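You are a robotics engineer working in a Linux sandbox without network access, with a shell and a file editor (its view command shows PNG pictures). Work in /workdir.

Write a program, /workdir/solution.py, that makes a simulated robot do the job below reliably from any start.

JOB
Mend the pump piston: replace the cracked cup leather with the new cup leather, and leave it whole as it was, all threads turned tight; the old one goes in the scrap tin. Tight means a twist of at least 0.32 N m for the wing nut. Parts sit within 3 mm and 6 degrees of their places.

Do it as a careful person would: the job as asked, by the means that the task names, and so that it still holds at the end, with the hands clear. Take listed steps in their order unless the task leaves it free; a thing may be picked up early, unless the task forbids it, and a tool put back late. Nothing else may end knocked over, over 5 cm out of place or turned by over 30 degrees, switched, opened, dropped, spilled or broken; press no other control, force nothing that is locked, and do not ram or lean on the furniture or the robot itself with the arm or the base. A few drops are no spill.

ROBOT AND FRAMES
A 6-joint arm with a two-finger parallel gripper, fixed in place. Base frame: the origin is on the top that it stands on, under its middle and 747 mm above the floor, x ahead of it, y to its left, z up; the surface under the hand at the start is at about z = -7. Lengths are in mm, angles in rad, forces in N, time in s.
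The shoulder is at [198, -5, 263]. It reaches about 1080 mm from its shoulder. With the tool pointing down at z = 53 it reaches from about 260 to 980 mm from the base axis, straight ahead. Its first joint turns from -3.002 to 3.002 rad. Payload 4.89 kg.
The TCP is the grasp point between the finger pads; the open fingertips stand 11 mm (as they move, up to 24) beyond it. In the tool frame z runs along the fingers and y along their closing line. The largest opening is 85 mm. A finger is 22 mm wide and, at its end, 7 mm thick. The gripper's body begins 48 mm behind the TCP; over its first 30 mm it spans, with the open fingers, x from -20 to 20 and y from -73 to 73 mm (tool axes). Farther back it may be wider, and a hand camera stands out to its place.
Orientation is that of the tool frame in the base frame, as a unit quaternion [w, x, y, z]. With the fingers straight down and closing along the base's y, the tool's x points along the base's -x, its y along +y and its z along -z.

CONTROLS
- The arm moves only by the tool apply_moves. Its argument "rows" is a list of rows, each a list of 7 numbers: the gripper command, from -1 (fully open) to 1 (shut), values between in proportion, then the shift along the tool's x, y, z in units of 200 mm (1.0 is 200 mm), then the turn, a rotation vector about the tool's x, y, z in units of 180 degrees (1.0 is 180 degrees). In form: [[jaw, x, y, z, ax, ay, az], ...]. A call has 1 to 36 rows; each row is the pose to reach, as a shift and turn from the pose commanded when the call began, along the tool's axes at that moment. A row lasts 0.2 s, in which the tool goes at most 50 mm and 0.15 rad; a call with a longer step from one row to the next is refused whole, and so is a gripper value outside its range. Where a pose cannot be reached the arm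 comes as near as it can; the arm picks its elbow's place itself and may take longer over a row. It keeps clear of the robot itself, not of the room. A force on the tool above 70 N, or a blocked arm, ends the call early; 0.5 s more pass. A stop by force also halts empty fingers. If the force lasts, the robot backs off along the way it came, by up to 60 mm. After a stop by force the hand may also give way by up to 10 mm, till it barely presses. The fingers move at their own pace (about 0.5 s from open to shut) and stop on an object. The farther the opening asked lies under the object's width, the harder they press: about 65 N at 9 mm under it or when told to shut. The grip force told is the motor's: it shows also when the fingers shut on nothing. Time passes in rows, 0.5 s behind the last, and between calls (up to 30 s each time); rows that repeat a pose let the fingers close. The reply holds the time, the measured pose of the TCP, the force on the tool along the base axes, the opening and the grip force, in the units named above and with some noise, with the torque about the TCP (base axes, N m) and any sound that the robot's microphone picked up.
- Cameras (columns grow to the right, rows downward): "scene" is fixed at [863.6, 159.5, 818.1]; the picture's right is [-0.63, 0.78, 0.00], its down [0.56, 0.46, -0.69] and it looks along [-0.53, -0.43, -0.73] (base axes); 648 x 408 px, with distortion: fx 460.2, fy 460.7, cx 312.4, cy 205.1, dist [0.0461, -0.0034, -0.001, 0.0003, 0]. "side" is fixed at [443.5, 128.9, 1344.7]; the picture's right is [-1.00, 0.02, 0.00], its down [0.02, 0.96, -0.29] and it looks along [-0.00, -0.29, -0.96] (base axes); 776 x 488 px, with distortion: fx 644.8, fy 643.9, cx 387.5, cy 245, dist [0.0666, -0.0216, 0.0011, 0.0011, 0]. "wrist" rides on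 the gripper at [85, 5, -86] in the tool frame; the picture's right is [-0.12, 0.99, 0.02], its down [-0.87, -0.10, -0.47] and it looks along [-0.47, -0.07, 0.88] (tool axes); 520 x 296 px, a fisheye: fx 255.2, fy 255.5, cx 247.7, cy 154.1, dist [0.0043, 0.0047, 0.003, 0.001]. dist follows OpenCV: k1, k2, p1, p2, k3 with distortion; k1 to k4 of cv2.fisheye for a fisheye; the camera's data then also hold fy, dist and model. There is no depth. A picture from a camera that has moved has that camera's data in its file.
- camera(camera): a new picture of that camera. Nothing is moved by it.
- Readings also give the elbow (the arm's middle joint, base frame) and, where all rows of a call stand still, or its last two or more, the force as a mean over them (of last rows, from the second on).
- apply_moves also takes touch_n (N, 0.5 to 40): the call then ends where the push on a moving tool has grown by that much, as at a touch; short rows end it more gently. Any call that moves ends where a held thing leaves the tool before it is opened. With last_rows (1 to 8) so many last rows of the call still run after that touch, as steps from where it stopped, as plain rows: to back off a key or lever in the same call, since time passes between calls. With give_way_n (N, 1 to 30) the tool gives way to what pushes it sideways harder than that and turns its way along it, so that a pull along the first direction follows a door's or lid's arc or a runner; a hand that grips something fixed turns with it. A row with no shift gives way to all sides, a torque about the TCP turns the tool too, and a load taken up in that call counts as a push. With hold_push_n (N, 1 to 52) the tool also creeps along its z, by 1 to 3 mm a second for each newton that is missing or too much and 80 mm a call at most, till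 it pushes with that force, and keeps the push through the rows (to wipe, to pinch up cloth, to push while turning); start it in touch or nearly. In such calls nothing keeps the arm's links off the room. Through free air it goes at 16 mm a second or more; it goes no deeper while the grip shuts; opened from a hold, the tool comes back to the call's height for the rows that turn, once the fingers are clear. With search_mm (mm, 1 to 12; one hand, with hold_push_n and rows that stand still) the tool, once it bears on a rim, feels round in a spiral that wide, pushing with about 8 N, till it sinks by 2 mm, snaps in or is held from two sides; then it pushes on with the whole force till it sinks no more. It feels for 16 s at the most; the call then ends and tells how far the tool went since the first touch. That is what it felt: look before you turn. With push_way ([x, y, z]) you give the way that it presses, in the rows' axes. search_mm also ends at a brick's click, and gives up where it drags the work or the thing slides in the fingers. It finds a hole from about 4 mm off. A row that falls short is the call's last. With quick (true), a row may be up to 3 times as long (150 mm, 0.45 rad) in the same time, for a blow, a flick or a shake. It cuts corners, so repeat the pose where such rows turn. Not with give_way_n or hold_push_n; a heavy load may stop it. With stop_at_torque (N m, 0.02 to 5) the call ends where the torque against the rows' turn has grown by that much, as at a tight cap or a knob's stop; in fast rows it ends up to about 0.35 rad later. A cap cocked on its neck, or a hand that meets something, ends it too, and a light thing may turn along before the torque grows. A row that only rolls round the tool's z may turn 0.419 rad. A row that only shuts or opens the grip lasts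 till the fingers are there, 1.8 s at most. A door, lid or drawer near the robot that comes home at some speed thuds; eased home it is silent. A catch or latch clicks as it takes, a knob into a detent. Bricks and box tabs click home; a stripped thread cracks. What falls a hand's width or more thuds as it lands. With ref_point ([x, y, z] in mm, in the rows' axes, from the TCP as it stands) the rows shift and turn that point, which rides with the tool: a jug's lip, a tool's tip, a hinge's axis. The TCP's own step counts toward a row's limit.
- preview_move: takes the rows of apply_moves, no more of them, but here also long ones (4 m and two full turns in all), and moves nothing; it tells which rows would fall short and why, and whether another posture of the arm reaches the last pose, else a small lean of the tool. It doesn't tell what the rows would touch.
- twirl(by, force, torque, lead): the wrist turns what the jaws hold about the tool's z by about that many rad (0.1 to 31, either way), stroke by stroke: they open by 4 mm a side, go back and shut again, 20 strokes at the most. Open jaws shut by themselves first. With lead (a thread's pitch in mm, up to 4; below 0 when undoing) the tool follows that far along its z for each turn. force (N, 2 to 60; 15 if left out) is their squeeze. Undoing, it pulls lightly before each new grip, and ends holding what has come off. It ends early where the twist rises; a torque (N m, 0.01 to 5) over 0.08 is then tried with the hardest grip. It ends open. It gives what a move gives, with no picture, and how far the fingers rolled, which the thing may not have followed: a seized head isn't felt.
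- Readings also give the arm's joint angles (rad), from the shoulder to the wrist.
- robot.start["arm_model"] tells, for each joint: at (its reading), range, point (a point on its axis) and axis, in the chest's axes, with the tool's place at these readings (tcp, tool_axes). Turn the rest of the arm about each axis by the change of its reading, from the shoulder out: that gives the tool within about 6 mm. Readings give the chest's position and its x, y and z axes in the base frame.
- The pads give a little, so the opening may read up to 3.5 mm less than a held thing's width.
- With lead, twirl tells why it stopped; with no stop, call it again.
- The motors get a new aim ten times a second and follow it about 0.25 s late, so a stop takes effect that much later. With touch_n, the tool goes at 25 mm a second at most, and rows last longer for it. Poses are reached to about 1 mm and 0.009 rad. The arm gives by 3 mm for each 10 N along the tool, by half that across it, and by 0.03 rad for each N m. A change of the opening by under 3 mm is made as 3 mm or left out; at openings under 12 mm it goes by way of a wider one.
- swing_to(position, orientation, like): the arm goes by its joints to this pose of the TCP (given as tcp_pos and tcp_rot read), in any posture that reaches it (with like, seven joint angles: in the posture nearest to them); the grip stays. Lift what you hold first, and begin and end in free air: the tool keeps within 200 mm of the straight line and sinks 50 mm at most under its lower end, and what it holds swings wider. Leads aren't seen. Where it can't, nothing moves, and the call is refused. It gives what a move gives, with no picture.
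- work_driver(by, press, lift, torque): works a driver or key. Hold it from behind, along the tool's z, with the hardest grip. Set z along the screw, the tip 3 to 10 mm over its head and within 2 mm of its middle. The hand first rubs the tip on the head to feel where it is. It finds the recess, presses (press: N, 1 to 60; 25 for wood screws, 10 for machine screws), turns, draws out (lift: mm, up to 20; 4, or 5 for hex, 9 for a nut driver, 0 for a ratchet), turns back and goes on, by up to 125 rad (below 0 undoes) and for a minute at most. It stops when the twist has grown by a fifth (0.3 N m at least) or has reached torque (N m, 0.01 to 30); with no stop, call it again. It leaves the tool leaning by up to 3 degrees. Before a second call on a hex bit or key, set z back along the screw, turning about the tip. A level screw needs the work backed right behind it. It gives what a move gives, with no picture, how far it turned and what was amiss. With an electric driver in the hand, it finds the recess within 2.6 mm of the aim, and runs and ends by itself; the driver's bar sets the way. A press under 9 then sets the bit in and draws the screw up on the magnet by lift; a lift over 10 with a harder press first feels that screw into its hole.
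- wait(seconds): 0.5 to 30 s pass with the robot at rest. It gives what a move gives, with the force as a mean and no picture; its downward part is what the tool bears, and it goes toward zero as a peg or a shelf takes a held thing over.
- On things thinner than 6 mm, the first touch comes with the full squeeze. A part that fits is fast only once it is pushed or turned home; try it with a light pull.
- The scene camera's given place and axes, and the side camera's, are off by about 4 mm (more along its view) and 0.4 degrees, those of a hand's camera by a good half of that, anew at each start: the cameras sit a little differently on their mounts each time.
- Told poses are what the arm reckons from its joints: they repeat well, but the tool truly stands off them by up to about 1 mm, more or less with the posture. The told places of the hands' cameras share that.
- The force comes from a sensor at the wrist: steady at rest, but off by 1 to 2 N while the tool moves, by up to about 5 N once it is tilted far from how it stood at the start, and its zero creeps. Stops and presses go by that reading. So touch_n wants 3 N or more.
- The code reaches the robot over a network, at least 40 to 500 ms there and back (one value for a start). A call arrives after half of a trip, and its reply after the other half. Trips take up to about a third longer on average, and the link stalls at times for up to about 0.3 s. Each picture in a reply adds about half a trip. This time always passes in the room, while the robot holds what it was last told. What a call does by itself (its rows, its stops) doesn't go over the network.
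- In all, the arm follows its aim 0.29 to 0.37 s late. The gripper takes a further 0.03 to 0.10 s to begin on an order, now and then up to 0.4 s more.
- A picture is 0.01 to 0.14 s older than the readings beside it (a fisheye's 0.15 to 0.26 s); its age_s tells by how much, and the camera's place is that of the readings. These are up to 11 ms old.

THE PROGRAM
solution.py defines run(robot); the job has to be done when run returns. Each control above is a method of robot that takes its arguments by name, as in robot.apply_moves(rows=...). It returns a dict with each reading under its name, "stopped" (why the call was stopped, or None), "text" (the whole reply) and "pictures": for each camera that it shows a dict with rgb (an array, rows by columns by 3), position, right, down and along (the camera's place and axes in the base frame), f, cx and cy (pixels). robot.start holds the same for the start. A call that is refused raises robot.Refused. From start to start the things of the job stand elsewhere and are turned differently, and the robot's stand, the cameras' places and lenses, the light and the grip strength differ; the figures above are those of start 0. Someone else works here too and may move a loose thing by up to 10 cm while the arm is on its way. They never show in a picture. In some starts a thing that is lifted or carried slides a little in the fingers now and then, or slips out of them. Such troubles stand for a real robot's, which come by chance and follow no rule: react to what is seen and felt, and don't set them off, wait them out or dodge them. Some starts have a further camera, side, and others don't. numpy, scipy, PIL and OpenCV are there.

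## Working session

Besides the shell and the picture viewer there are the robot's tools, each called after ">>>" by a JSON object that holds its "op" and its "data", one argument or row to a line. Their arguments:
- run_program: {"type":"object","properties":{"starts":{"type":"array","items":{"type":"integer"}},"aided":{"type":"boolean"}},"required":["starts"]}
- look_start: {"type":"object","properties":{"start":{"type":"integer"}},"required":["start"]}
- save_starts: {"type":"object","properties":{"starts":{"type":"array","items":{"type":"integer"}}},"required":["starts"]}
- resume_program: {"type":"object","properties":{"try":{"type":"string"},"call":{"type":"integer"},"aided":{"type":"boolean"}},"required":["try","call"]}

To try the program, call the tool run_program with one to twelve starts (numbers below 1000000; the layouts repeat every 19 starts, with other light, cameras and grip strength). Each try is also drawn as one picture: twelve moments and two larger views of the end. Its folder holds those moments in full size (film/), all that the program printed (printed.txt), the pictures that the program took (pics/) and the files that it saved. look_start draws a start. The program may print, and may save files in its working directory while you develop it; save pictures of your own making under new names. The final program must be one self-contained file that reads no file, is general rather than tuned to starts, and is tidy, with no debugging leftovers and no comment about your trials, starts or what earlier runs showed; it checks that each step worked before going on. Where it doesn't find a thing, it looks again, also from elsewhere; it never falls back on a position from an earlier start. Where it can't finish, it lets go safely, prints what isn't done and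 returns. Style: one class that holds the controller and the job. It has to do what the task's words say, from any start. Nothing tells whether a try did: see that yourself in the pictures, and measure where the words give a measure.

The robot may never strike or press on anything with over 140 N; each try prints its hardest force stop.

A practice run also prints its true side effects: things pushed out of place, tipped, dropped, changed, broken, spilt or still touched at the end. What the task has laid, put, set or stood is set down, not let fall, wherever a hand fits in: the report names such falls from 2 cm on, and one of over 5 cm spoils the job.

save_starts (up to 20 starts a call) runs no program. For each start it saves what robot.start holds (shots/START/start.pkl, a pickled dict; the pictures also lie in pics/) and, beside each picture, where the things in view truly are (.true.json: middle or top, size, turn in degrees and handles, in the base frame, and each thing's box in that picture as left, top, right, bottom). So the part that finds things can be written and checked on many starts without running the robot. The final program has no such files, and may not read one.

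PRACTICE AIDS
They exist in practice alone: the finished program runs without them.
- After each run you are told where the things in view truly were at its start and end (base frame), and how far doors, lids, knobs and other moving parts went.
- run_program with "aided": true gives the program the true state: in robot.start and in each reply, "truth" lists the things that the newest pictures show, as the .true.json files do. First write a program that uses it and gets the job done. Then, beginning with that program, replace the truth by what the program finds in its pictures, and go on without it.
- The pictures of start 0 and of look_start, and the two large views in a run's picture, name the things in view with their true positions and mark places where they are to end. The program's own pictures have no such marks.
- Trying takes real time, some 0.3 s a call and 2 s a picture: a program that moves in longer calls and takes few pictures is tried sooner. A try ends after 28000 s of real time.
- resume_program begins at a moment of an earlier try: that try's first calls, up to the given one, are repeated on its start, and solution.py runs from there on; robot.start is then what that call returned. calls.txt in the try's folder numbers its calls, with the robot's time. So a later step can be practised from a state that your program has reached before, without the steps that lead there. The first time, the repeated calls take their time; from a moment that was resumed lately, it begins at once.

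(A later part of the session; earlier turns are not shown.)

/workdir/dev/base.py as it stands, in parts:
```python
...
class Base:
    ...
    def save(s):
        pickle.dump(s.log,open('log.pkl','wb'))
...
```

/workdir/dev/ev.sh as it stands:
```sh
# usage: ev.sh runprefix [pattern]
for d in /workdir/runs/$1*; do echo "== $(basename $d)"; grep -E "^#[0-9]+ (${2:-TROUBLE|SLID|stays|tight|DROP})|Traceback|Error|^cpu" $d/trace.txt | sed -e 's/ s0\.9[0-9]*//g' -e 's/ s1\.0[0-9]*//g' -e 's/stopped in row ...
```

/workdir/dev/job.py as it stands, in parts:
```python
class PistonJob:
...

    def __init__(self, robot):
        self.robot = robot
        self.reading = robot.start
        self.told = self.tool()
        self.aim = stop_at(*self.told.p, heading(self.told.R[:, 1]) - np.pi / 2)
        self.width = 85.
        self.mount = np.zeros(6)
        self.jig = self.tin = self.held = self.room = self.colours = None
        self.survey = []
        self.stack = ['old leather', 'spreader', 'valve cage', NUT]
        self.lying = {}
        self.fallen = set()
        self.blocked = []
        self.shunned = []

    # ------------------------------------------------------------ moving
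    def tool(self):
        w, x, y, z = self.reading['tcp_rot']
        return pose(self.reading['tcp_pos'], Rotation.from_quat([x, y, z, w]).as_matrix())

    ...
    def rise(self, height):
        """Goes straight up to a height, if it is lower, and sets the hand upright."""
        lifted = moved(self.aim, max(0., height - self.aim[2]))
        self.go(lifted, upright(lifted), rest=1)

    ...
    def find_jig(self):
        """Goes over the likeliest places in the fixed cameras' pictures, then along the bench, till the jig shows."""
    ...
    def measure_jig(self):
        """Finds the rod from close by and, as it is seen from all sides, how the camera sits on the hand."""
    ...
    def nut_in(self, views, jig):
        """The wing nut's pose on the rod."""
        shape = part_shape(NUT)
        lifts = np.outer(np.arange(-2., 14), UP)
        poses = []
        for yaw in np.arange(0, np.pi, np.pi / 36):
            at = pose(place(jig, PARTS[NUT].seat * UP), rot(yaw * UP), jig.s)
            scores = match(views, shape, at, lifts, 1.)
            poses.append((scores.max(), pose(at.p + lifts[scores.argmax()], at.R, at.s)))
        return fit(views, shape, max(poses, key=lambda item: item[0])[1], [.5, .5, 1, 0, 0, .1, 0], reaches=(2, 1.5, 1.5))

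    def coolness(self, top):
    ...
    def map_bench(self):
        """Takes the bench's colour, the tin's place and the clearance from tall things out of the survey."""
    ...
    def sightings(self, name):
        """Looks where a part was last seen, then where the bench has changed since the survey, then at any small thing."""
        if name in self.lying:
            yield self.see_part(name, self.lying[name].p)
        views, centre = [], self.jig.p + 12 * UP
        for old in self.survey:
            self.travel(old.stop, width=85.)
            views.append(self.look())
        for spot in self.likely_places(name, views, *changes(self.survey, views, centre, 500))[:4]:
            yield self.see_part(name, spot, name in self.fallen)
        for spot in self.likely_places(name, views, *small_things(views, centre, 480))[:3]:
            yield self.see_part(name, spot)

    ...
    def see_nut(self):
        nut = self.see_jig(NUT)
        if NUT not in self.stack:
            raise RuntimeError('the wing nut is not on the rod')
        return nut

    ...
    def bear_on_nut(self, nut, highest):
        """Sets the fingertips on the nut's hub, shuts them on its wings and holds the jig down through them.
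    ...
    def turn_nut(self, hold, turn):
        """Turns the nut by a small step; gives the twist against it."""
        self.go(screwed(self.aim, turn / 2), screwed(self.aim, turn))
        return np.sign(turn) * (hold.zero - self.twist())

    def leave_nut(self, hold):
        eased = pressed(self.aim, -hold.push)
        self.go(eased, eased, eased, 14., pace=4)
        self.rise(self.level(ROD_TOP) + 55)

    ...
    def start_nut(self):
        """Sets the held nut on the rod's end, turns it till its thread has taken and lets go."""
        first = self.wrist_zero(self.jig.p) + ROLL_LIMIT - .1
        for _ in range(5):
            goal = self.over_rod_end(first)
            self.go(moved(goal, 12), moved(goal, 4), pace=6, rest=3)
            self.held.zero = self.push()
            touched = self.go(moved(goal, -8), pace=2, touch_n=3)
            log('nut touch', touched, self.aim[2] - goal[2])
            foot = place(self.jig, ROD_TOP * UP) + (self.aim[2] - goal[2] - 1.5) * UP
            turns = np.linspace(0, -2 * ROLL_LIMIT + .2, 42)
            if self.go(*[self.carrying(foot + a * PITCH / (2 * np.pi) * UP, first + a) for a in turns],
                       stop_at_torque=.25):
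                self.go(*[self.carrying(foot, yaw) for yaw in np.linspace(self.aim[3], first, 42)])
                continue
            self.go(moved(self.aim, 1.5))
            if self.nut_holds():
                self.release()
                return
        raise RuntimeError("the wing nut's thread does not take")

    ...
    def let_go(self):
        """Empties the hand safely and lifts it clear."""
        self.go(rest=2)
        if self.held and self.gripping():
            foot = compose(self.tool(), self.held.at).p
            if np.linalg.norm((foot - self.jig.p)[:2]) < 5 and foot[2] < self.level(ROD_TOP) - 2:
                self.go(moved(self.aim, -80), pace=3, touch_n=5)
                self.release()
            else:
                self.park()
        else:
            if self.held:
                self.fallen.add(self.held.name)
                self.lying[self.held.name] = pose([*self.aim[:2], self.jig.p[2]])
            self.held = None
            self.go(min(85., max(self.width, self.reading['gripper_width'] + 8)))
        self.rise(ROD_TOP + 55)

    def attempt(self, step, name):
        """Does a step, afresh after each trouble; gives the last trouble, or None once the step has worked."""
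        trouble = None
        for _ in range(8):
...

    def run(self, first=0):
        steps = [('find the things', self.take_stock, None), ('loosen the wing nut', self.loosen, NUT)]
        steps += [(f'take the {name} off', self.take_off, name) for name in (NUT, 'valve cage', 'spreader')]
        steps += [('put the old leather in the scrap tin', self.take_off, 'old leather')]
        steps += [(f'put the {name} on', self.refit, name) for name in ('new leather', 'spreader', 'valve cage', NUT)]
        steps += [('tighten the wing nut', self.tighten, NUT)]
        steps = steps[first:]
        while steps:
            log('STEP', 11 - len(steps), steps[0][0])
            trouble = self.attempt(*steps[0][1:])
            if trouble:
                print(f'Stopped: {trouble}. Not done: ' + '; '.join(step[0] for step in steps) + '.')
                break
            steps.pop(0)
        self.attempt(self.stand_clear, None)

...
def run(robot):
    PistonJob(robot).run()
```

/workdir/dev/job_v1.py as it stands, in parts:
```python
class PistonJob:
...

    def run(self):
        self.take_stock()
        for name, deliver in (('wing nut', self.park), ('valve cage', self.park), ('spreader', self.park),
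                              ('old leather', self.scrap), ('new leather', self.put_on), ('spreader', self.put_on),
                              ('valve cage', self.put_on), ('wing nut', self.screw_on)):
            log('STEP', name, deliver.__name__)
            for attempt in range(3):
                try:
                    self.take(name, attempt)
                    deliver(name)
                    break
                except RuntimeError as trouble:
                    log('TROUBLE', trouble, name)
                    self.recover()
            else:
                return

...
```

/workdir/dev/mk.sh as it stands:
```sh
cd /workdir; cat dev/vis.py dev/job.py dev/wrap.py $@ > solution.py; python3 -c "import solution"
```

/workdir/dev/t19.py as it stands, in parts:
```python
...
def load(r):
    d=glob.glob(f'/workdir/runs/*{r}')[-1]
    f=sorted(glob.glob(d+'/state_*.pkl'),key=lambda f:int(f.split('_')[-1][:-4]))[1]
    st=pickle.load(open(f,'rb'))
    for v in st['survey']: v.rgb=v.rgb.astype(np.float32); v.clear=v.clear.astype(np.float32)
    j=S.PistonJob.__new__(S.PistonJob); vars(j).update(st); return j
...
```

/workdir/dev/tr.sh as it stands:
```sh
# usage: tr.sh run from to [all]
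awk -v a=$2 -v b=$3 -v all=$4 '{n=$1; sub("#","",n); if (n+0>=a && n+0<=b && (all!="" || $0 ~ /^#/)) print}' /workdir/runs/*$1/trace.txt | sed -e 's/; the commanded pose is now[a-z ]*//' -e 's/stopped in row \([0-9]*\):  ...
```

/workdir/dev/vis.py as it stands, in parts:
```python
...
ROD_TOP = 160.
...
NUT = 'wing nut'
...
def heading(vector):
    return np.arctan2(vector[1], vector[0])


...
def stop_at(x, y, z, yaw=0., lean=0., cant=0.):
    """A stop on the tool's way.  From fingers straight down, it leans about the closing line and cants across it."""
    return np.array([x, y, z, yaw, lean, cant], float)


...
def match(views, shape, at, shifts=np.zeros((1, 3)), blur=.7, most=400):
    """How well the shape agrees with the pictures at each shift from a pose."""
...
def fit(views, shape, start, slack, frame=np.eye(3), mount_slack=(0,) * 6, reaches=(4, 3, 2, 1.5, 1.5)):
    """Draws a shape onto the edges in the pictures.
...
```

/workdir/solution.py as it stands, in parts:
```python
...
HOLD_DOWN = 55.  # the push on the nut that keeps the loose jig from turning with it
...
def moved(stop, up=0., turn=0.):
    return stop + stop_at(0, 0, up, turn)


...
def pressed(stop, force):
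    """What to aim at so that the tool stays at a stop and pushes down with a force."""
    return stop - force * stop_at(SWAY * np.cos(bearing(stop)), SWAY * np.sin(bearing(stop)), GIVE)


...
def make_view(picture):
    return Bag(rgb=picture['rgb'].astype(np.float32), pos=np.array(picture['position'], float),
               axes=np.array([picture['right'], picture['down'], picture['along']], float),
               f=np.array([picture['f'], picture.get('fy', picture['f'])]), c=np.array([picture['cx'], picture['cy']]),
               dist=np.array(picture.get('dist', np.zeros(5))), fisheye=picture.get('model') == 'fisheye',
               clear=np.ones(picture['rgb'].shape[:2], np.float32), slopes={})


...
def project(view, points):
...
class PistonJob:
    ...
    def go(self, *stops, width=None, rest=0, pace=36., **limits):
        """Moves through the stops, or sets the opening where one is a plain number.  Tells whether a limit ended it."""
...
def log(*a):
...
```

```bash
cd /workdir && W=112 sh dev/ev.sh 050 "TROUBLE|SLID|stays spr|tight.* 0\.[2-9][0-9]*\] |loose" | sed 's/ |.*//'
```

```text
== 050_start114
#32 loose [0.05 0.06 0.04]
#113 stays spr 17.8 54.5
#386 tight [0.04 0.04 0.07] 23 [0.14 0.12 0.12 0.19 0.23 0.28 0.34 0.43 0.50 0.61 0.75 0.85]
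cpu 21
== 050_start115
#32 loose [0.05 0.06 0.05]
#114 stays spr 16.9 42.0
#369 tight [0.11 0.11 0.11] 15 [0.11 0.13 0.13 0.15 0.21 0.27 0.34 0.41 0.53 0.64 0.76 0.86]
cpu 21
== 050_start116
#33 loose [0.06 0.06 0.06]
#102 stays spr 5.64 34.9
#123 SLID 0.59 0.71
#343 tight [0.10 0.10 0.12] 16 [0.10 0.12 0.12 0.14 0.18 0.21 0.26 0.35 0.47 0.56 0.68 0.81]
cpu 20
== 050_start117
#33 loose [0.09 0.08 0.08]
#106 stays spr 5.18 49.8
#371 tight [0.07 0.06 0.07] 19 [0.09 0.14 0.15 0.18 0.21 0.27 0.35 0.43 0.50 0.62 0.71 0.80]
cpu 21
== 050_start118
#34 loose [0.54 0.10 0.10 0.09]
#115 stays spr 0.78 49.8
#385 tight [0.10 0.10 0.09] 21 [0.13 0.16 0.17 0.21 0.25 0.32 0.39 0.45 0.55 0.64 0.74 0.87]
cpu 21
== 050_start119
#33 loose [0.43 0.08 0.08 0.08]
#119 stays spr 0.44 28.0
#368 tight [0.08 0.07 0.07] 21 [0.13 0.14 0.16 0.23 0.27 0.31 0.37 0.46 0.51 0.62 0.72 0.76]
cpu 21
== 050_start120
#33 loose [0.05 0.07 0.07]
#116 stays spr -9.48 33.6
#342 TROUBLE the arm fell short wing nut
#345 TROUBLE the arm fell short wing nut
#392 tight [0.06 0.04 0.05] 26 [0.13 0.13 0.13 0.17 0.20 0.25 0.30 0.35 0.42 0.55 0.66 0.73]
cpu 22
== 050_start121
#34 loose [0.48 0.05 0.05 0.05]
#105 stays spr 61.7 28.7
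#112 TROUBLE the spreader clings to the part under it spreader
#131 stays spr 13.3 58.6
#188 TROUBLE the held thing left the tool; the commanded pose is now the measured one spreader
#253 TROUBLE the held thing left the tool; the commanded pose is now the measured one valve cage
#485 tight [0.04 0.04 0.05] 32 [0.10 0.11 0.10 0.16 0.22 0.24 0.27 0.41 0.46 0.53 0.65 0.81]
cpu 47
```

View /workdir/runs/050_start120/film.png

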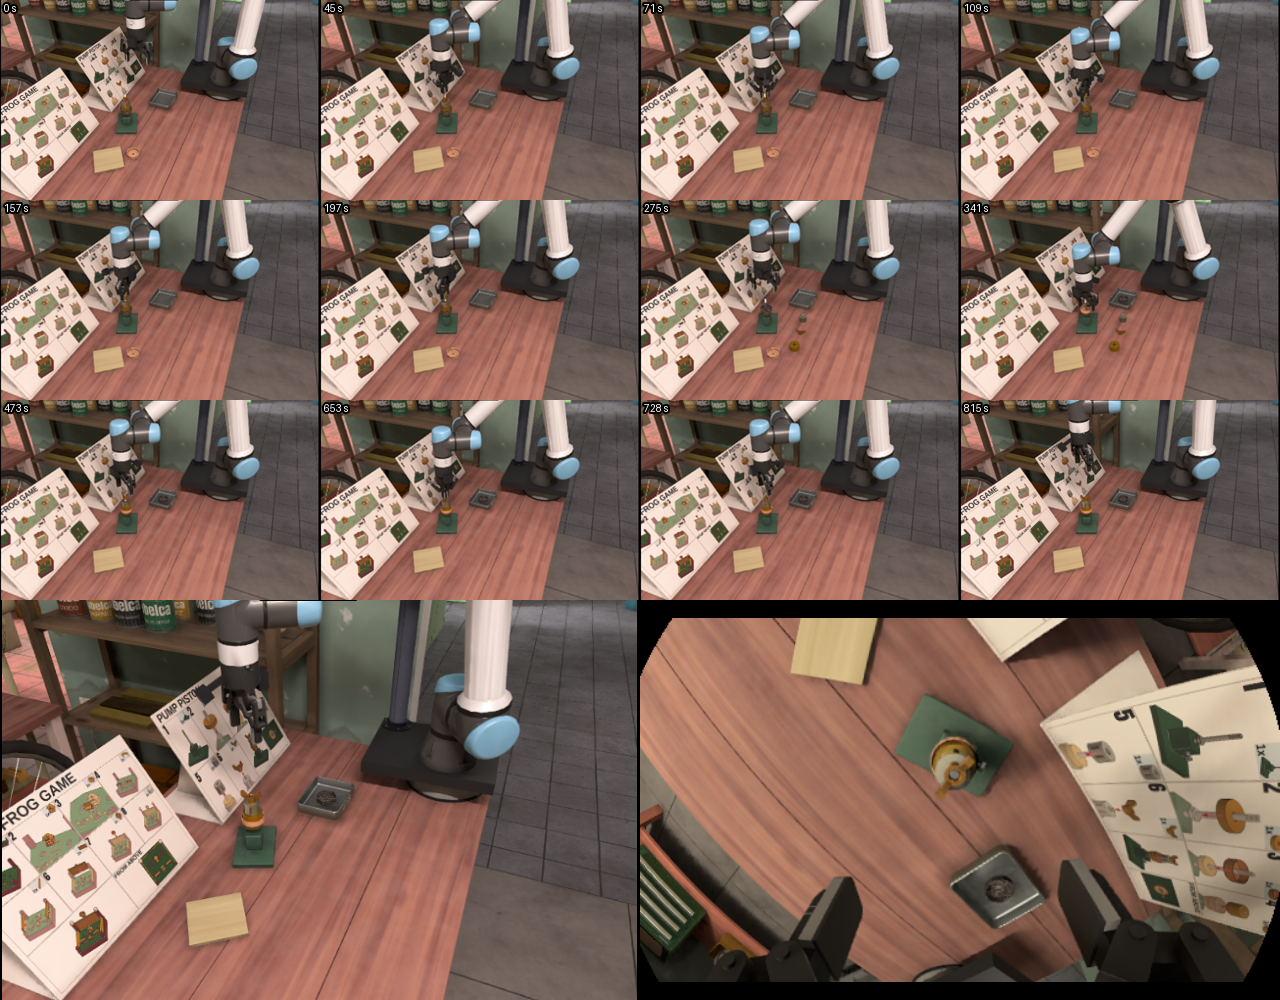

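```bash
cd /workdir && W=230 sh dev/tr.sh 050_start120 337 350 all | sed 's/ |.*//'; sed -n '340,347p' runs/050_start120/calls.txt | cut -c1-250
```

```text
   337 t704 bear_on_nut r1 p[462.1 -392.3 186.8] y47.9 j-1.85 F[0.40 -0.90 0.90] T[0.11 0.05 0.02] w13.2 g0  
   338 t706 bear_on_nut r12 p[462.3 -392.7 175.4] y47.9 j-1.85 F[-0.10 -0.10 1.20] T[0.01 0.00 0.04] w13.2 g0 touch8 
   339 t707 bear_on_nut r2 p[462.3 -392.7 175.4] y47.9 j-1.85 F[-0.28 -0.24 0.89] T[0.03 -0.04 0.03] w13.2 g0  
#339 felt True -0.41
   340 t709 bear_on_nut r3 p[462.2 -392.7 175.8] y47.5 j-1.84 F[0.20 -0.18 2.02] T[0.07 0.06 0.19] w5.6 g82  
   341 t711 bear_on_nut r8 p[462.0 -392.4 175.6] y47.5 j-1.84 F[0.54 0.25 40.3] T[-0.01 0.05 0.03] w5.6 g82  
   342 t714 bear_on_nut r5 p[462.1 -392.2 175.4] y47.5 j-1.84 F[-0.98 -0.31 14.4] T[0.27 0.08 -0.05] w5.6 g82  
#342 TROUBLE the arm fell short wing nut
   343 t715 let_go r2 p[462.2 -392.3 175.4] y47.5 j-1.84 F[0.00 -3.40 13.5] T[0.17 -0.15 -0.02] w5.6 g82  
   344 t717 let_go r1 p[462.2 -392.3 175.4] y47.5 j-1.84 F[-0.31 -0.60 0.74] T[0.06 -0.04 -0.02] w14.0 g0  
   345 t719 rise r4 p[461.6 -391.0 208.6] y47.5 j-1.84 F[0.45 -0.08 0.63] T[0.03 0.04 -0.01] w14.0 g0  
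#345 TROUBLE the arm fell short wing nut
   346 t720 let_go r2 p[461.7 -391.0 208.7] y47.5 j-1.84 F[0.40 0.00 0.70] T[0.01 0.05 -0.01] w14.0 g0  
   347 t721 let_go r1 p[461.7 -391.0 208.6] y47.5 j-1.84 F[0.35 0.01 0.51] T[0.00 0.06 0.00] w22.0 g0  
   348 t723 rise r3 p[461.8 -391.0 214.6] y47.5 j-1.84 F[-0.37 0.22 0.44] T[-0.07 -0.11 -0.02] w22.0 g0  
   349 t728 travel r17 p[461.6 -392.7 203.1] y-42.5 j-0.27 F[-0.05 0.17 0.40] T[-0.03 -0.04 0.00] w85.2 g0  
   350 t729 look_round r3 p[461.6 -392.8 203.1] y-35.4 j-0.39 F[0.20 0.30 0.50] T[-0.06 0.02 0.02] w85.2 g0  
340 708.9 s apply_moves
341 711.4 s apply_moves
342 713.7 s apply_moves
343 715.0 s apply_moves
344 717.1 s apply_moves
345 718.8 s apply_moves
346 720.0 s apply_moves
347 721.3 s apply_moves
```

```bash
cd /workdir && W=135 sh dev/tr.sh 050_start121 184 330 | grep -v "held\|closed\|over rod\|see jig" | sed 's/ | piston.*//'
```

```text
#202 see part spreader <[507.3 -242.5 -4.19] y0.1 t0.0 sc0.24> 0.10 True [0.10 0.21] | spreader [533 -150] z-5 y164 t90
#215 see part spreader <[529.8 -160.6 16.5] y163.4 t90.9 sc0.45> 0.36 False [0.17 0.22] | spreader [533 -150] z-5 y164 t90
#215 grip spreader [536.0 -139.8 27.3 -1.86 -0.50 0.00] 1.09 1325.0 | spreader [533 -150] z-5 y164 t90
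#222 set down spreader True 0.53 6.07 1.06 | spreader [560 -128] z-4 y-166 t0
#228 see part spreader <[560.5 -127.9 -3.35] y-0.3 t0.0 sc0.81> 0.79 False [0.29 0.26] | spreader [560 -128] z-4 y-166 t0
#228 grip spreader [560.5 -127.9 34.2 0.50 0.00 0.00] 0.00 0.00 | spreader [560 -128] z-4 y-166 t0
#238 slid spreader 0.00 0.00 -62.5 -0.41 | spreader [461 -274] z80 y104 t1
#244 STEP 8 put the valve cage on
#248 see part valve cage <[621.0 -202.7 -4.47] y-0.3 t0.0 sc0.70> 0.63 True [0.19 0.25] | valve cage [621 -203] z-4 y-142 t0
#248 grip valve cage [621.0 -202.7 26.1 -1.53 0.00 0.00] 0.00 0.00 | valve cage [621 -203] z-4 y-142 t0
#266 see part valve cage <[494.9 -240.8 -4.23] y-0.0 t0.0 sc0.22> 0.02 True [0.12 0.26] | valve cage [649 -178] z-12 y-51 t90
#279 see part valve cage <[674.6 -296.3 17.5] y21.3 t85.1 sc0.54> 0.20 False [0.12 0.17] | valve cage [649 -178] z-12 y-51 t90
#283 see part valve cage <[638.4 -186.3 12.3] y128.9 t89.5 sc0.54> 0.51 True [0.12 0.22] | valve cage [649 -178] z-12 y-51 t90
#283 grip valve cage [641.9 -183.5 24.4 0.68 -0.50 0.00] 1.08 23.1 | valve cage [649 -178] z-12 y-51 t90
#290 set down valve cage True -0.20 7.34 1.07 | valve cage [601 -169] z-4 y-119 t180
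#296 see part valve cage <[601.1 -168.6 -4.33] y-0.3 t0.0 sc0.73> 0.70 True [0.20 0.25] | valve cage [601 -169] z-4 y-119 t180
#296 grip valve cage [601.1 -168.6 26.3 -0.11 0.00 0.00] 0.00 0.00 | valve cage [601 -169] z-4 y-119 t180
#306 slid valve cage 0.00 0.00 -38.4 -0.18 | valve cage [461 -274] z105 y-148 t180
#312 STEP 9 put the wing nut on
#316 see part wing nut <[355.5 -132.2 -4.33] y102.1 t0.0 sc0.58> 0.49 False [0.22 0.11 0.11] | wing nut [355 -132] z-4 y-78 t0
#316 grip wing nut [355.5 -132.2 26.1 0.21 0.00 0.00] 0.00 0.00 | wing nut [355 -132] z-4 y-78 t0
#324 nut touch True -1.97
#328 pull 6.96 170.3 | wing nut [461 -274] z139 y68 t0
```

```bash
cd /workdir && python3 - <<'E'
import pickle,sys,cv2,numpy as np
sys.path.insert(0,'.')
import solution as S
from PIL import Image
L=pickle.load(open('runs/050_start121/log.pkl','rb'))
out=[]
for p in L:
    if p['n'] in (213,215,246,248,281,283,294,296):
        v=S.make_view(p['pic']); n='brass spreader' if p['n']<220 else 'valve cage'
        u=S.project(v,np.array(p['truth'][n]['centre'],float)).astype(int)
        im=cv2.copyMakeBorder(p['pic']['rgb'],60,60,60,60,0)[u[1]+10:u[1]+110,u[0]+10:u[0]+110]
        out.append(cv2.resize(im,None,fx=3,fy=3,interpolation=cv2.INTER_CUBIC))
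print(len(out))
Image.fromarray(np.vstack([np.hstack(out[:4]),np.hstack(out[4:8])])).save('/tmp/a.png')
E
cat > dev/x10.py <<'E'
def _dev(job):
    job.width = 0.
    job.go(pressed(job.aim, .75 * HOLD_DOWN), pace=4, rest=3)
    print(job.reading['text'][:700])
    job.go(pressed(job.aim, 14.7), pace=3, rest=2)
    print(job.reading['text'][:700])
E
sh dev/mk.sh dev/x10.py
```

```text
8
```

View /tmp/a.png

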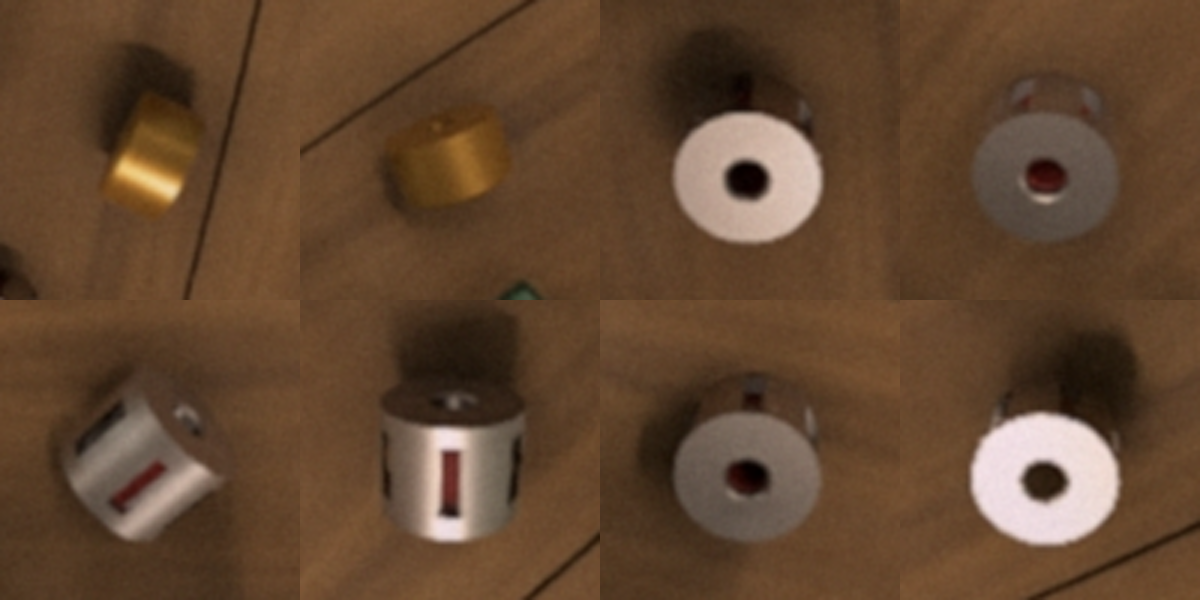

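>>> {"op": "resume_program", "data": {
  "try": "runs/050_start120",
  "call": 340,
  "aided": true
}}

```text
start 120: the program ran to its end; ended at 713 s after 2 calls; force stops 0; side effects: pp nut is still touched; picture: runs/051_start120/film.png
truly, at the start (base frame, mm): 
truly, at the end (base frame, mm): 
time_s: 711.3
tcp_pos: [462.2, -392.5, 175.5]
tcp_rot: [0.001, -0.403, 0.915, -0.008]
force: [0.8, 0.4, 40.6]
mean force: [0.88, 0.37, 40.21]
wrist_torque: [-0.05, 0.07, 0.02]
gripper_width: 5.6
finger_force: 82.5
joint angles: [-1.012, 0.335, 0.0, 1.925, 2.274, 1.573, -1.843]
elbow: [139.9, -114.9, 665.0]
joints allow a turn about the tool's z of: [4.887, -1.222]
chest position: [-0.1, 0.1, 263.0]
chest axes: [[1.0, 0.0, 0.0006], [0.0, 1.0, -0.0005], [-0.0006, 0.0005, 1.0]]
time_s: 713.2
tcp_pos: [462.1, -392.4, 175.5]
tcp_rot: [0.001, -0.403, 0.915, -0.01]
force: [1.3, -2.5, 53.4]
mean force: [1.04, -2.13, 53.45]
wrist_torque: [0.02, 0.09, 0.02]
gripper_width: 5.6
finger_force: 81.7
joint angles: [-1.014, 0.333, 0.0, 1.929, 2.281, 1.573, -1.843]
elbow: [139.0, -114.0, 665.0]
joints allow a turn about the tool's z of: [4.887, -1.222]
chest position: [-0.2, 0.1, 263.0]
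chest axes: [[1.0, 0.0, 0.0008], [0.0, 1.0, -0.0007], [-0.0008, 0.0007, 1.0]]
```

```bash
cd /workdir && python3 - <<'E'
def sub(s, a, b, n=1):
    assert s.count(a) == n, (a, s.count(a))
    return s.replace(a, b)
j = open('dev/job.py').read()
j = sub(j, '''        self.rise(ROD_TOP + 55)

    def attempt''', '''        self.rise(ROD_TOP + 55)
        if np.linalg.norm(self.tool().p - self.told.p) > 2:
            self.told = self.tool()

    def attempt''')
j = sub(j, '"""Empties the hand safely and lifts it clear."""', '"""Empties the hand safely, lifts it clear and makes sure of where the arm aims."""')
j = sub(j, '''        return fit(views, shape, max(poses, key=lambda item: item[0])[1], [.5, .5, 1, 0, 0, .1, 0], reaches=(2, 1.5, 1.5))
''', '''        start = max(poses, key=lambda item: item[0])[1]
        return fit(views, shape, start, [.5, .5, 1, 0, 0, .1, 0], reaches=(2, 1.5, 1.5))
''')
j = sub(j, "Looks where a part was last seen, then where the bench has changed since the survey, then at any small thing.", "Looks where a part was last seen, then where the bench has changed, then at any small thing.")
j = sub(j, '''        self.told = self.tool()
        self.aim = stop_at(*self.told.p, heading(self.told.R[:, 1]) - np.pi / 2)
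        self.width = 85.
        self.mount = np.zeros(6)
        self.jig = self.tin = self.held = self.room = self.colours = None
        self.survey = []
        self.stack = ['old leather', 'spreader', 'valve cage', NUT]
        self.lying = {}
        self.fallen = set()
        self.blocked = []
        self.shunned = []
''', '''        self.told = self.tool()  # the pose that the robot counts its rows from
        self.aim = stop_at(*self.told.p, heading(self.told.R[:, 1]) - np.pi / 2)
        self.width = 85.
        self.mount = np.zeros(6)  # how far the hand's camera sits off its given place and axes
        self.jig = self.tin = self.held = self.room = self.colours = None
        self.survey = []  # pictures of the whole bench, from over the jig
        self.stack = ['old leather', 'spreader', 'valve cage', NUT]  # what is on the rod, from the plate up
        self.lying = {}  # where the loose parts were last seen
        self.fallen = set()  # the parts that may lie on another face
        self.blocked = []  # places of the bench that proved not to be free
        self.shunned = []  # stops at which a step went wrong
''')
open('dev/job.py', 'w').write(j)
E
cat > dev/final.py <<'E'
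import re, ast
s = open('/workdir/dev/vis.py').read().rstrip('\n') + '\n\n\n' + open('/workdir/dev/job.py').read().strip('\n') + '\n'
s = ''.join(l for l in s.splitlines(True) if not re.match(r'\s+log\(', l) and l.strip() != 'steps = steps[first:]')
s = s.replace('def run(self, first=0):', 'def run(self):')
open('/workdir/solution.py', 'w').write(s)
tree = ast.parse(s)
print('lines', s.count('\n'), 'long', [i + 1 for i, l in enumerate(s.split('\n')) if len(l) > 120])
for f in ast.walk(tree):
    if isinstance(f, ast.FunctionDef):
        st = {n.id for n in ast.walk(f) if isinstance(n, ast.Name) and isinstance(n.ctx, ast.Store)} | {a.arg for a in f.args.args}
        ld = {n.id for n in ast.walk(f) if isinstance(n, ast.Name) and isinstance(n.ctx, ast.Load)}
        if st - ld - {'_', 'self'}: print('unused in', f.name, st - ld)
        if len(re.findall(r'\b%s\b' % f.name, s)) < 2 and f.name != '__init__': print('unused def', f.name)
print([w for w in ('truth', 'open(', 'pickle', ' log(') if w in s])
E
python3 dev/final.py && python3 -c "import solution" && cp solution.py dev/final_v1.py
```

```text
lines 1397 long []
unused in start_nut {'_', 'touched'}
[]
```

```bash
cd /workdir && python3 - <<'E'
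j = open('dev/job.py').read()
a='''            touched = self.go(moved(goal, -8), pace=2, touch_n=3)
            log('nut touch', touched, self.aim[2] - goal[2])
'''
assert a in j
j=j.replace(a,'''            self.go(moved(goal, -8), pace=2, touch_n=3)
            log('nut touch', self.aim[2] - goal[2])
''')
open('dev/job.py', 'w').write(j)
E
python3 dev/final.py && python3 -c "import solution" && cp solution.py dev/final_v1.py
```

```text
lines 1397 long []
[]
```

>>> {"op": "run_program", "data": {
  "starts": [1007,1008,1009,1010,1011,1012,1013,1014,1015,1016]
}}

```text
start 1007: the program ran to its end; ended at 885 s after 417 calls; force stops 0; side effects: none; picture: runs/052_start1007/film.png
truly, at the start (base frame, mm): piston jig middle [516.0, -309.0, 70.0], turned 141.0 degrees; piston plate middle [516.0, -309.0, 74.0], turned 141.0 degrees; cup leather middle [686.0, -249.0, 10.0], turned 169.0 degrees; brass spreader middle [516.0, -309.0, 95.0], turned 141.0 degrees; valve cage middle [516.0, -309.0, 122.0], turned 141.0 degrees; wing nut middle [516.0, -309.0, 149.0], turned 141.0 degrees; cracked cup leather middle [516.0, -309.0, 86.0], turned 141.0 degrees; scrap tin top [289.0, -255.0, -3.0], turned 163.0 degrees
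truly, at the end (base frame, mm): piston jig middle [516.0, -308.0, 70.0], turned 140.0 degrees; piston plate middle [517.0, -309.0, 74.0], turned 140.0 degrees; cup leather middle [517.0, -309.0, 86.0], turned 108.0 degrees; brass spreader middle [516.0, -308.0, 95.0], turned 79.0 degrees; valve cage middle [516.0, -309.0, 122.0], turned 165.0 degrees; wing nut middle [516.0, -308.0, 149.0], turned 105.0 degrees; cracked cup leather middle [288.0, -256.0, 5.0], turned 76.0 degrees; scrap tin top [289.0, -255.0, -3.0], turned 163.0 degrees; pump piston leaflet middle [324.0, -544.0, 137.0], turned -175.0 degrees; spares board middle [733.0, -263.0, -2.0], turned -146.0 degrees; scrap tin middle [289.0, -255.0, 8.0], turned 163.0 degrees; frog game leaflet middle [803.0, -514.0, 137.0], turned -174.0 degrees

start 1008: the program ran to its end; ended at 762 s after 357 calls; force stops 0; side effects: none; picture: runs/052_start1008/film.png
truly, at the start (base frame, mm): piston jig middle [414.0, -192.0, 68.0], turned -69.0 degrees; piston plate middle [414.0, -192.0, 71.0], turned -69.0 degrees; cup leather middle [329.0, 123.0, 8.0], turned 133.0 degrees; brass spreader middle [414.0, -192.0, 93.0], turned -69.0 degrees; valve cage middle [414.0, -192.0, 120.0], turned -69.0 degrees; wing nut middle [414.0, -192.0, 147.0], turned -69.0 degrees; cracked cup leather middle [414.0, -192.0, 84.0], turned -69.0 degrees; scrap tin top [643.0, -302.0, -5.0], turned -70.0 degrees; scrap tin middle [643.0, -302.0, 6.0], turned -70.0 degrees; pump piston leaflet middle [899.0, -240.0, 122.0], turned -53.0 degrees
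truly, at the end (base frame, mm): piston jig middle [414.0, -190.0, 68.0], turned -70.0 degrees; piston plate middle [415.0, -190.0, 71.0], turned -71.0 degrees; cup leather middle [415.0, -190.0, 84.0], turned 132.0 degrees; brass spreader middle [415.0, -190.0, 92.0], turned -73.0 degrees; valve cage middle [415.0, -190.0, 119.0], turned -72.0 degrees; wing nut middle [414.0, -190.0, 146.0], turned 14.0 degrees; cracked cup leather middle [646.0, -300.0, 3.0], turned 56.0 degrees; scrap tin top [643.0, -302.0, -5.0], turned -70.0 degrees; scrap tin middle [643.0, -302.0, 6.0], turned -70.0 degrees; spares board middle [333.0, 86.0, -4.0], turned -41.0 degrees

start 1009: the program ran to its end; ended at 696 s after 376 calls; force stops 0; side effects: none; picture: runs/052_start1009/film.png
truly, at the start (base frame, mm): piston jig middle [519.0, -301.0, 75.0], turned -137.0 degrees; piston plate middle [519.0, -301.0, 78.0], turned -137.0 degrees; cup leather middle [667.0, -183.0, 15.0], turned -128.0 degrees; brass spreader middle [519.0, -301.0, 100.0], turned -137.0 degrees; valve cage middle [519.0, -301.0, 127.0], turned -137.0 degrees; wing nut middle [519.0, -301.0, 155.0], turned -137.0 degrees; cracked cup leather middle [519.0, -301.0, 91.0], turned -137.0 degrees; scrap tin top [253.0, -238.0, 2.0], turned -163.0 degrees; scrap tin middle [253.0, -238.0, 13.0], turned -163.0 degrees; spares board middle [725.0, -172.0, 2.0], turned 176.0 degrees; pump piston leaflet middle [251.0, -568.0, 136.0], turned -176.0 degrees; frog game leaflet middle [796.0, -551.0, 136.0], turned -177.0 degrees
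truly, at the end (base frame, mm): piston jig middle [520.0, -301.0, 75.0], turned -138.0 degrees; piston plate middle [520.0, -301.0, 78.0], turned -138.0 degrees; cup leather middle [521.0, -301.0, 91.0], turned -160.0 degrees; brass spreader middle [520.0, -301.0, 100.0], turned 131.0 degrees; valve cage middle [520.0, -301.0, 127.0], turned -138.0 degrees; wing nut middle [520.0, -301.0, 154.0], turned 146.0 degrees; cracked cup leather middle [255.0, -241.0, 10.0], turned -92.0 degrees; scrap tin top [253.0, -238.0, 2.0], turned -163.0 degrees; spares board middle [725.0, -172.0, 2.0], turned 176.0 degrees; scrap tin middle [253.0, -238.0, 13.0], turned -163.0 degrees; frog game leaflet middle [796.0, -551.0, 136.0], turned -177.0 degrees; pump piston leaflet middle [251.0, -568.0, 136.0], turned -176.0 degrees

start 1010: the program ran to its end; ended at 691 s after 340 calls; force stops 0; side effects: none; picture: runs/052_start1010/film.png
truly, at the start (base frame, mm): piston jig middle [230.0, -489.0, 77.0], turned -165.0 degrees; piston plate middle [230.0, -489.0, 81.0], turned -165.0 degrees; cup leather middle [267.0, -243.0, 17.0], turned -55.0 degrees; brass spreader middle [230.0, -489.0, 102.0], turned -165.0 degrees; valve cage middle [230.0, -489.0, 130.0], turned -165.0 degrees; wing nut middle [230.0, -489.0, 157.0], turned -165.0 degrees; cracked cup leather middle [230.0, -489.0, 93.0], turned -165.0 degrees; scrap tin top [223.0, -736.0, 3.0], turned -118.0 degrees; frog game leaflet middle [584.0, -210.0, 130.0], turned -90.0 degrees
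truly, at the end (base frame, mm): piston jig middle [229.0, -489.0, 77.0], turned -166.0 degrees; piston plate middle [229.0, -490.0, 81.0], turned -166.0 degrees; cup leather middle [229.0, -489.0, 93.0], turned -56.0 degrees; brass spreader middle [229.0, -489.0, 102.0], turned -166.0 degrees; valve cage middle [229.0, -489.0, 130.0], turned -46.0 degrees; wing nut middle [229.0, -489.0, 157.0], turned 118.0 degrees; cracked cup leather middle [226.0, -738.0, 11.0], turned -171.0 degrees; scrap tin top [223.0, -736.0, 3.0], turned -118.0 degrees; spares board middle [253.0, -277.0, 4.0], turned -67.0 degrees; scrap tin middle [223.0, -736.0, 15.0], turned -118.0 degrees; pump piston leaflet middle [539.0, -717.0, 130.0], turned -103.0 degrees

start 1011: the program ran to its end; ended at 780 s after 398 calls; force stops 0; side effects: none; picture: runs/052_start1011/film.png
truly, at the start (base frame, mm): piston jig middle [507.0, -274.0, 66.0], turned -154.0 degrees; piston plate middle [507.0, -274.0, 69.0], turned -154.0 degrees; cup leather middle [714.0, -259.0, 9.0], turned -80.0 degrees; brass spreader middle [507.0, -274.0, 90.0], turned -154.0 degrees; valve cage middle [507.0, -274.0, 116.0], turned -154.0 degrees; wing nut middle [507.0, -274.0, 142.0], turned -154.0 degrees; cracked cup leather middle [507.0, -274.0, 81.0], turned -154.0 degrees; scrap tin top [199.0, -295.0, -4.0], turned 171.0 degrees; pump piston leaflet middle [179.0, -556.0, 119.0], turned 179.0 degrees; scrap tin middle [199.0, -295.0, 7.0], turned 171.0 degrees
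truly, at the end (base frame, mm): piston jig middle [506.0, -273.0, 66.0], turned -154.0 degrees; cup leather middle [507.0, -273.0, 81.0], turned -111.0 degrees; brass spreader middle [507.0, -273.0, 89.0], turned 176.0 degrees; valve cage middle [506.0, -273.0, 115.0], turned -155.0 degrees; wing nut middle [506.0, -273.0, 142.0], turned -169.0 degrees; cracked cup leather middle [199.0, -298.0, 3.0], turned -149.0 degrees; scrap tin top [199.0, -295.0, -4.0], turned 171.0 degrees; spares board middle [697.0, -214.0, -3.0], turned 162.0 degrees; scrap tin middle [199.0, -295.0, 7.0], turned 171.0 degrees; frog game leaflet middle [776.0, -535.0, 119.0], turned -174.0 degrees

start 1012: the program ran to its end; ended at 680 s after 356 calls; force stops 0; side effects: none; picture: runs/052_start1012/film.png
truly, at the start (base frame, mm): piston jig middle [336.0, -464.0, 69.0], turned -103.0 degrees; piston plate middle [336.0, -464.0, 73.0], turned -103.0 degrees; cup leather middle [309.0, -248.0, 1.0], turned -104.0 degrees; brass spreader middle [336.0, -464.0, 94.0], turned -103.0 degrees; valve cage middle [336.0, -464.0, 121.0], turned -103.0 degrees; wing nut middle [336.0, -464.0, 147.0], turned -103.0 degrees; cracked cup leather middle [336.0, -464.0, 85.0], turned -103.0 degrees; scrap tin top [229.0, -668.0, -3.0], turned -107.0 degrees; frog game leaflet middle [607.0, -158.0, 122.0], turned -90.0 degrees
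truly, at the end (base frame, mm): piston jig middle [335.0, -462.0, 69.0], turned -103.0 degrees; piston plate middle [335.0, -463.0, 73.0], turned -104.0 degrees; cup leather middle [335.0, -463.0, 85.0], turned -105.0 degrees; brass spreader middle [334.0, -462.0, 94.0], turned -103.0 degrees; valve cage middle [335.0, -462.0, 120.0], turned -109.0 degrees; wing nut middle [335.0, -462.0, 147.0], turned 179.0 degrees; cracked cup leather middle [232.0, -668.0, 4.0], turned 12.0 degrees; scrap tin top [229.0, -669.0, -3.0], turned -107.0 degrees; pump piston leaflet middle [590.0, -596.0, 122.0], turned -93.0 degrees; scrap tin middle [229.0, -669.0, 7.0], turned -107.0 degrees; spares board middle [186.0, -270.0, -2.0], turned -83.0 degrees

start 1013: the program ran to its end; ended at 834 s after 369 calls; force stops 0; side effects: none; picture: runs/052_start1013/film.png
truly, at the start (base frame, mm): piston jig middle [462.0, -394.0, 71.0], turned -159.0 degrees; piston plate middle [462.0, -394.0, 75.0], turned -159.0 degrees; cup leather middle [636.0, -287.0, 2.0], turned 12.0 degrees; brass spreader middle [462.0, -394.0, 96.0], turned -159.0 degrees; valve cage middle [462.0, -394.0, 123.0], turned -159.0 degrees; wing nut middle [462.0, -394.0, 150.0], turned -159.0 degrees; cracked cup leather middle [462.0, -394.0, 87.0], turned -159.0 degrees; scrap tin top [221.0, -290.0, -2.0], turned 177.0 degrees; pump piston leaflet middle [182.0, -606.0, 135.0], turned 179.0 degrees
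truly, at the end (base frame, mm):

start 1014: the program ran to its end; ended at 758 s after 414 calls; force stops 0; side effects: none; picture: runs/052_start1014/film.png
truly, at the start (base frame, mm): piston jig middle [460.0, -273.0, 69.0], turned -172.0 degrees; piston plate middle [460.0, -273.0, 72.0], turned -172.0 degrees; cup leather middle [713.0, -268.0, 8.0], turned 96.0 degrees; brass spreader middle [460.0, -273.0, 93.0], turned -172.0 degrees; valve cage middle [460.0, -273.0, 119.0], turned -172.0 degrees; wing nut middle [460.0, -273.0, 145.0], turned -172.0 degrees; cracked cup leather middle [460.0, -273.0, 85.0], turned -172.0 degrees; scrap tin top [208.0, -341.0, 0.0], turned 180.0 degrees; spares board middle [672.0, -358.0, 0.0], turned -159.0 degrees
truly, at the end (base frame, mm): piston jig middle [458.0, -269.0, 69.0], turned -174.0 degrees; piston plate middle [458.0, -269.0, 72.0], turned -174.0 degrees; cup leather middle [458.0, -269.0, 84.0], turned -27.0 degrees; brass spreader middle [457.0, -269.0, 93.0], turned -147.0 degrees; valve cage middle [458.0, -269.0, 119.0], turned -139.0 degrees; wing nut middle [458.0, -269.0, 145.0], turned 162.0 degrees; cracked cup leather middle [207.0, -342.0, 7.0], turned 21.0 degrees; scrap tin top [208.0, -341.0, 0.0], turned 180.0 degrees; spares board middle [672.0, -358.0, 0.0], turned -159.0 degrees; scrap tin middle [208.0, -341.0, 11.0], turned 180.0 degrees; pump piston leaflet middle [207.0, -538.0, 119.0], turned 171.0 degrees

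start 1015: the program ran to its end; ended at 749 s after 378 calls; force stops 0; side effects: none; picture: runs/052_start1015/film.png
truly, at the start (base frame, mm): piston jig middle [155.0, 515.0, 67.0], turned -137.0 degrees; piston plate middle [155.0, 515.0, 70.0], turned -137.0 degrees; cup leather middle [49.0, 715.0, 8.0], turned -131.0 degrees; brass spreader middle [155.0, 515.0, 91.0], turned -137.0 degrees; valve cage middle [155.0, 515.0, 118.0], turned -137.0 degrees; wing nut middle [155.0, 515.0, 144.0], turned -137.0 degrees; cracked cup leather middle [155.0, 515.0, 83.0], turned -137.0 degrees; scrap tin top [11.0, 335.0, -4.0], turned -96.0 degrees
truly, at the end (base frame, mm): piston jig middle [153.0, 515.0, 67.0], turned -143.0 degrees; piston plate middle [154.0, 516.0, 70.0], turned -144.0 degrees; cup leather middle [154.0, 515.0, 83.0], turned -138.0 degrees; brass spreader middle [153.0, 515.0, 91.0], turned -173.0 degrees; valve cage middle [153.0, 515.0, 118.0], turned -142.0 degrees; wing nut middle [153.0, 515.0, 144.0], turned -167.0 degrees; cracked cup leather middle [6.0, 335.0, 3.0], turned -156.0 degrees; scrap tin top [11.0, 335.0, -4.0], turned -96.0 degrees; spares board middle [49.0, 710.0, -4.0], turned -138.0 degrees; scrap tin middle [11.0, 335.0, 7.0], turned -96.0 degrees; frog game leaflet middle [424.0, 746.0, 126.0], turned -92.0 degrees

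start 1016: the program ran to its end; ended at 708 s after 365 calls; force stops 0; side effects: none; picture: runs/052_start1016/film.png
truly, at the start (base frame, mm): piston jig middle [500.0, -219.0, 68.0], turned 117.0 degrees; piston plate middle [500.0, -219.0, 71.0], turned 117.0 degrees; cup leather middle [691.0, -174.0, 1.0], turned -41.0 degrees; brass spreader middle [500.0, -219.0, 91.0], turned 117.0 degrees; valve cage middle [500.0, -219.0, 117.0], turned 117.0 degrees; wing nut middle [500.0, -219.0, 144.0], turned 117.0 degrees; cracked cup leather middle [500.0, -219.0, 83.0], turned 117.0 degrees; scrap tin top [289.0, -224.0, -3.0], turned -178.0 degrees; pump piston leaflet middle [280.0, -455.0, 131.0], turned -178.0 degrees; scrap tin middle [289.0, -224.0, 8.0], turned -178.0 degrees
truly, at the end (base frame, mm): piston jig middle [499.0, -217.0, 68.0], turned 117.0 degrees; piston plate middle [499.0, -217.0, 71.0], turned 117.0 degrees; cup leather middle [499.0, -217.0, 83.0], turned -45.0 degrees; brass spreader middle [498.0, -217.0, 91.0], turned 118.0 degrees; valve cage middle [499.0, -217.0, 117.0], turned 145.0 degrees; wing nut middle [499.0, -217.0, 143.0], turned -83.0 degrees; cracked cup leather middle [288.0, -223.0, 5.0], turned 128.0 degrees; scrap tin top [289.0, -224.0, -3.0], turned -178.0 degrees; spares board middle [681.0, -257.0, -2.0], turned 168.0 degrees; scrap tin middle [289.0, -224.0, 8.0], turned -178.0 degrees; pump piston leaflet middle [280.0, -455.0, 131.0], turned -178.0 degrees
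```

```bash
cd /workdir && cat runs/052_start*/printed.txt | head; python3 - <<'E'
from PIL import Image, ImageDraw
import glob
ds=sorted(glob.glob('runs/052_start*'))
M=Image.new('RGB',(3*500,4*313))
for i,d in enumerate(ds):
    im=Image.open(d+'/film.png').convert('RGB'); w,h=im.size
    c=im.crop((0,h-400,w//2,h)).resize((500,313)); ImageDraw.Draw(c).text((5,5),d[-4:],fill=(255,255,255))
    M.paste(c,(i%3*500,i//3*313))
for k,s in enumerate((1011,1013)):
    im=Image.open(f'runs/052_start{s}/film.png').convert('RGB'); w,h=im.size
    M.paste(im.crop((w//2,h-400,w,h)).resize((500,313)),((k+1)*500,3*313))
M.save('/tmp/ends.png')
E
cat > dev/x11.py <<'E'
def _dev(job):
    job.robot.start = dict(job.robot.start, pictures=job.robot._r.camera(camera='scene')['pictures'])
    job.stack[0] = 'new leather'
    job.find_jig(); job.measure_jig(); job.map_bench()
    hold = job.bear_on_nut(job.see_nut(), 1.)
    print('undoing twist', *['%.2f' % job.turn_nut(hold, .05) for _ in range(9)])
    job.leave_nut(hold)
E
sh dev/mk.sh dev/x11.py
```

```text
(no output)
```

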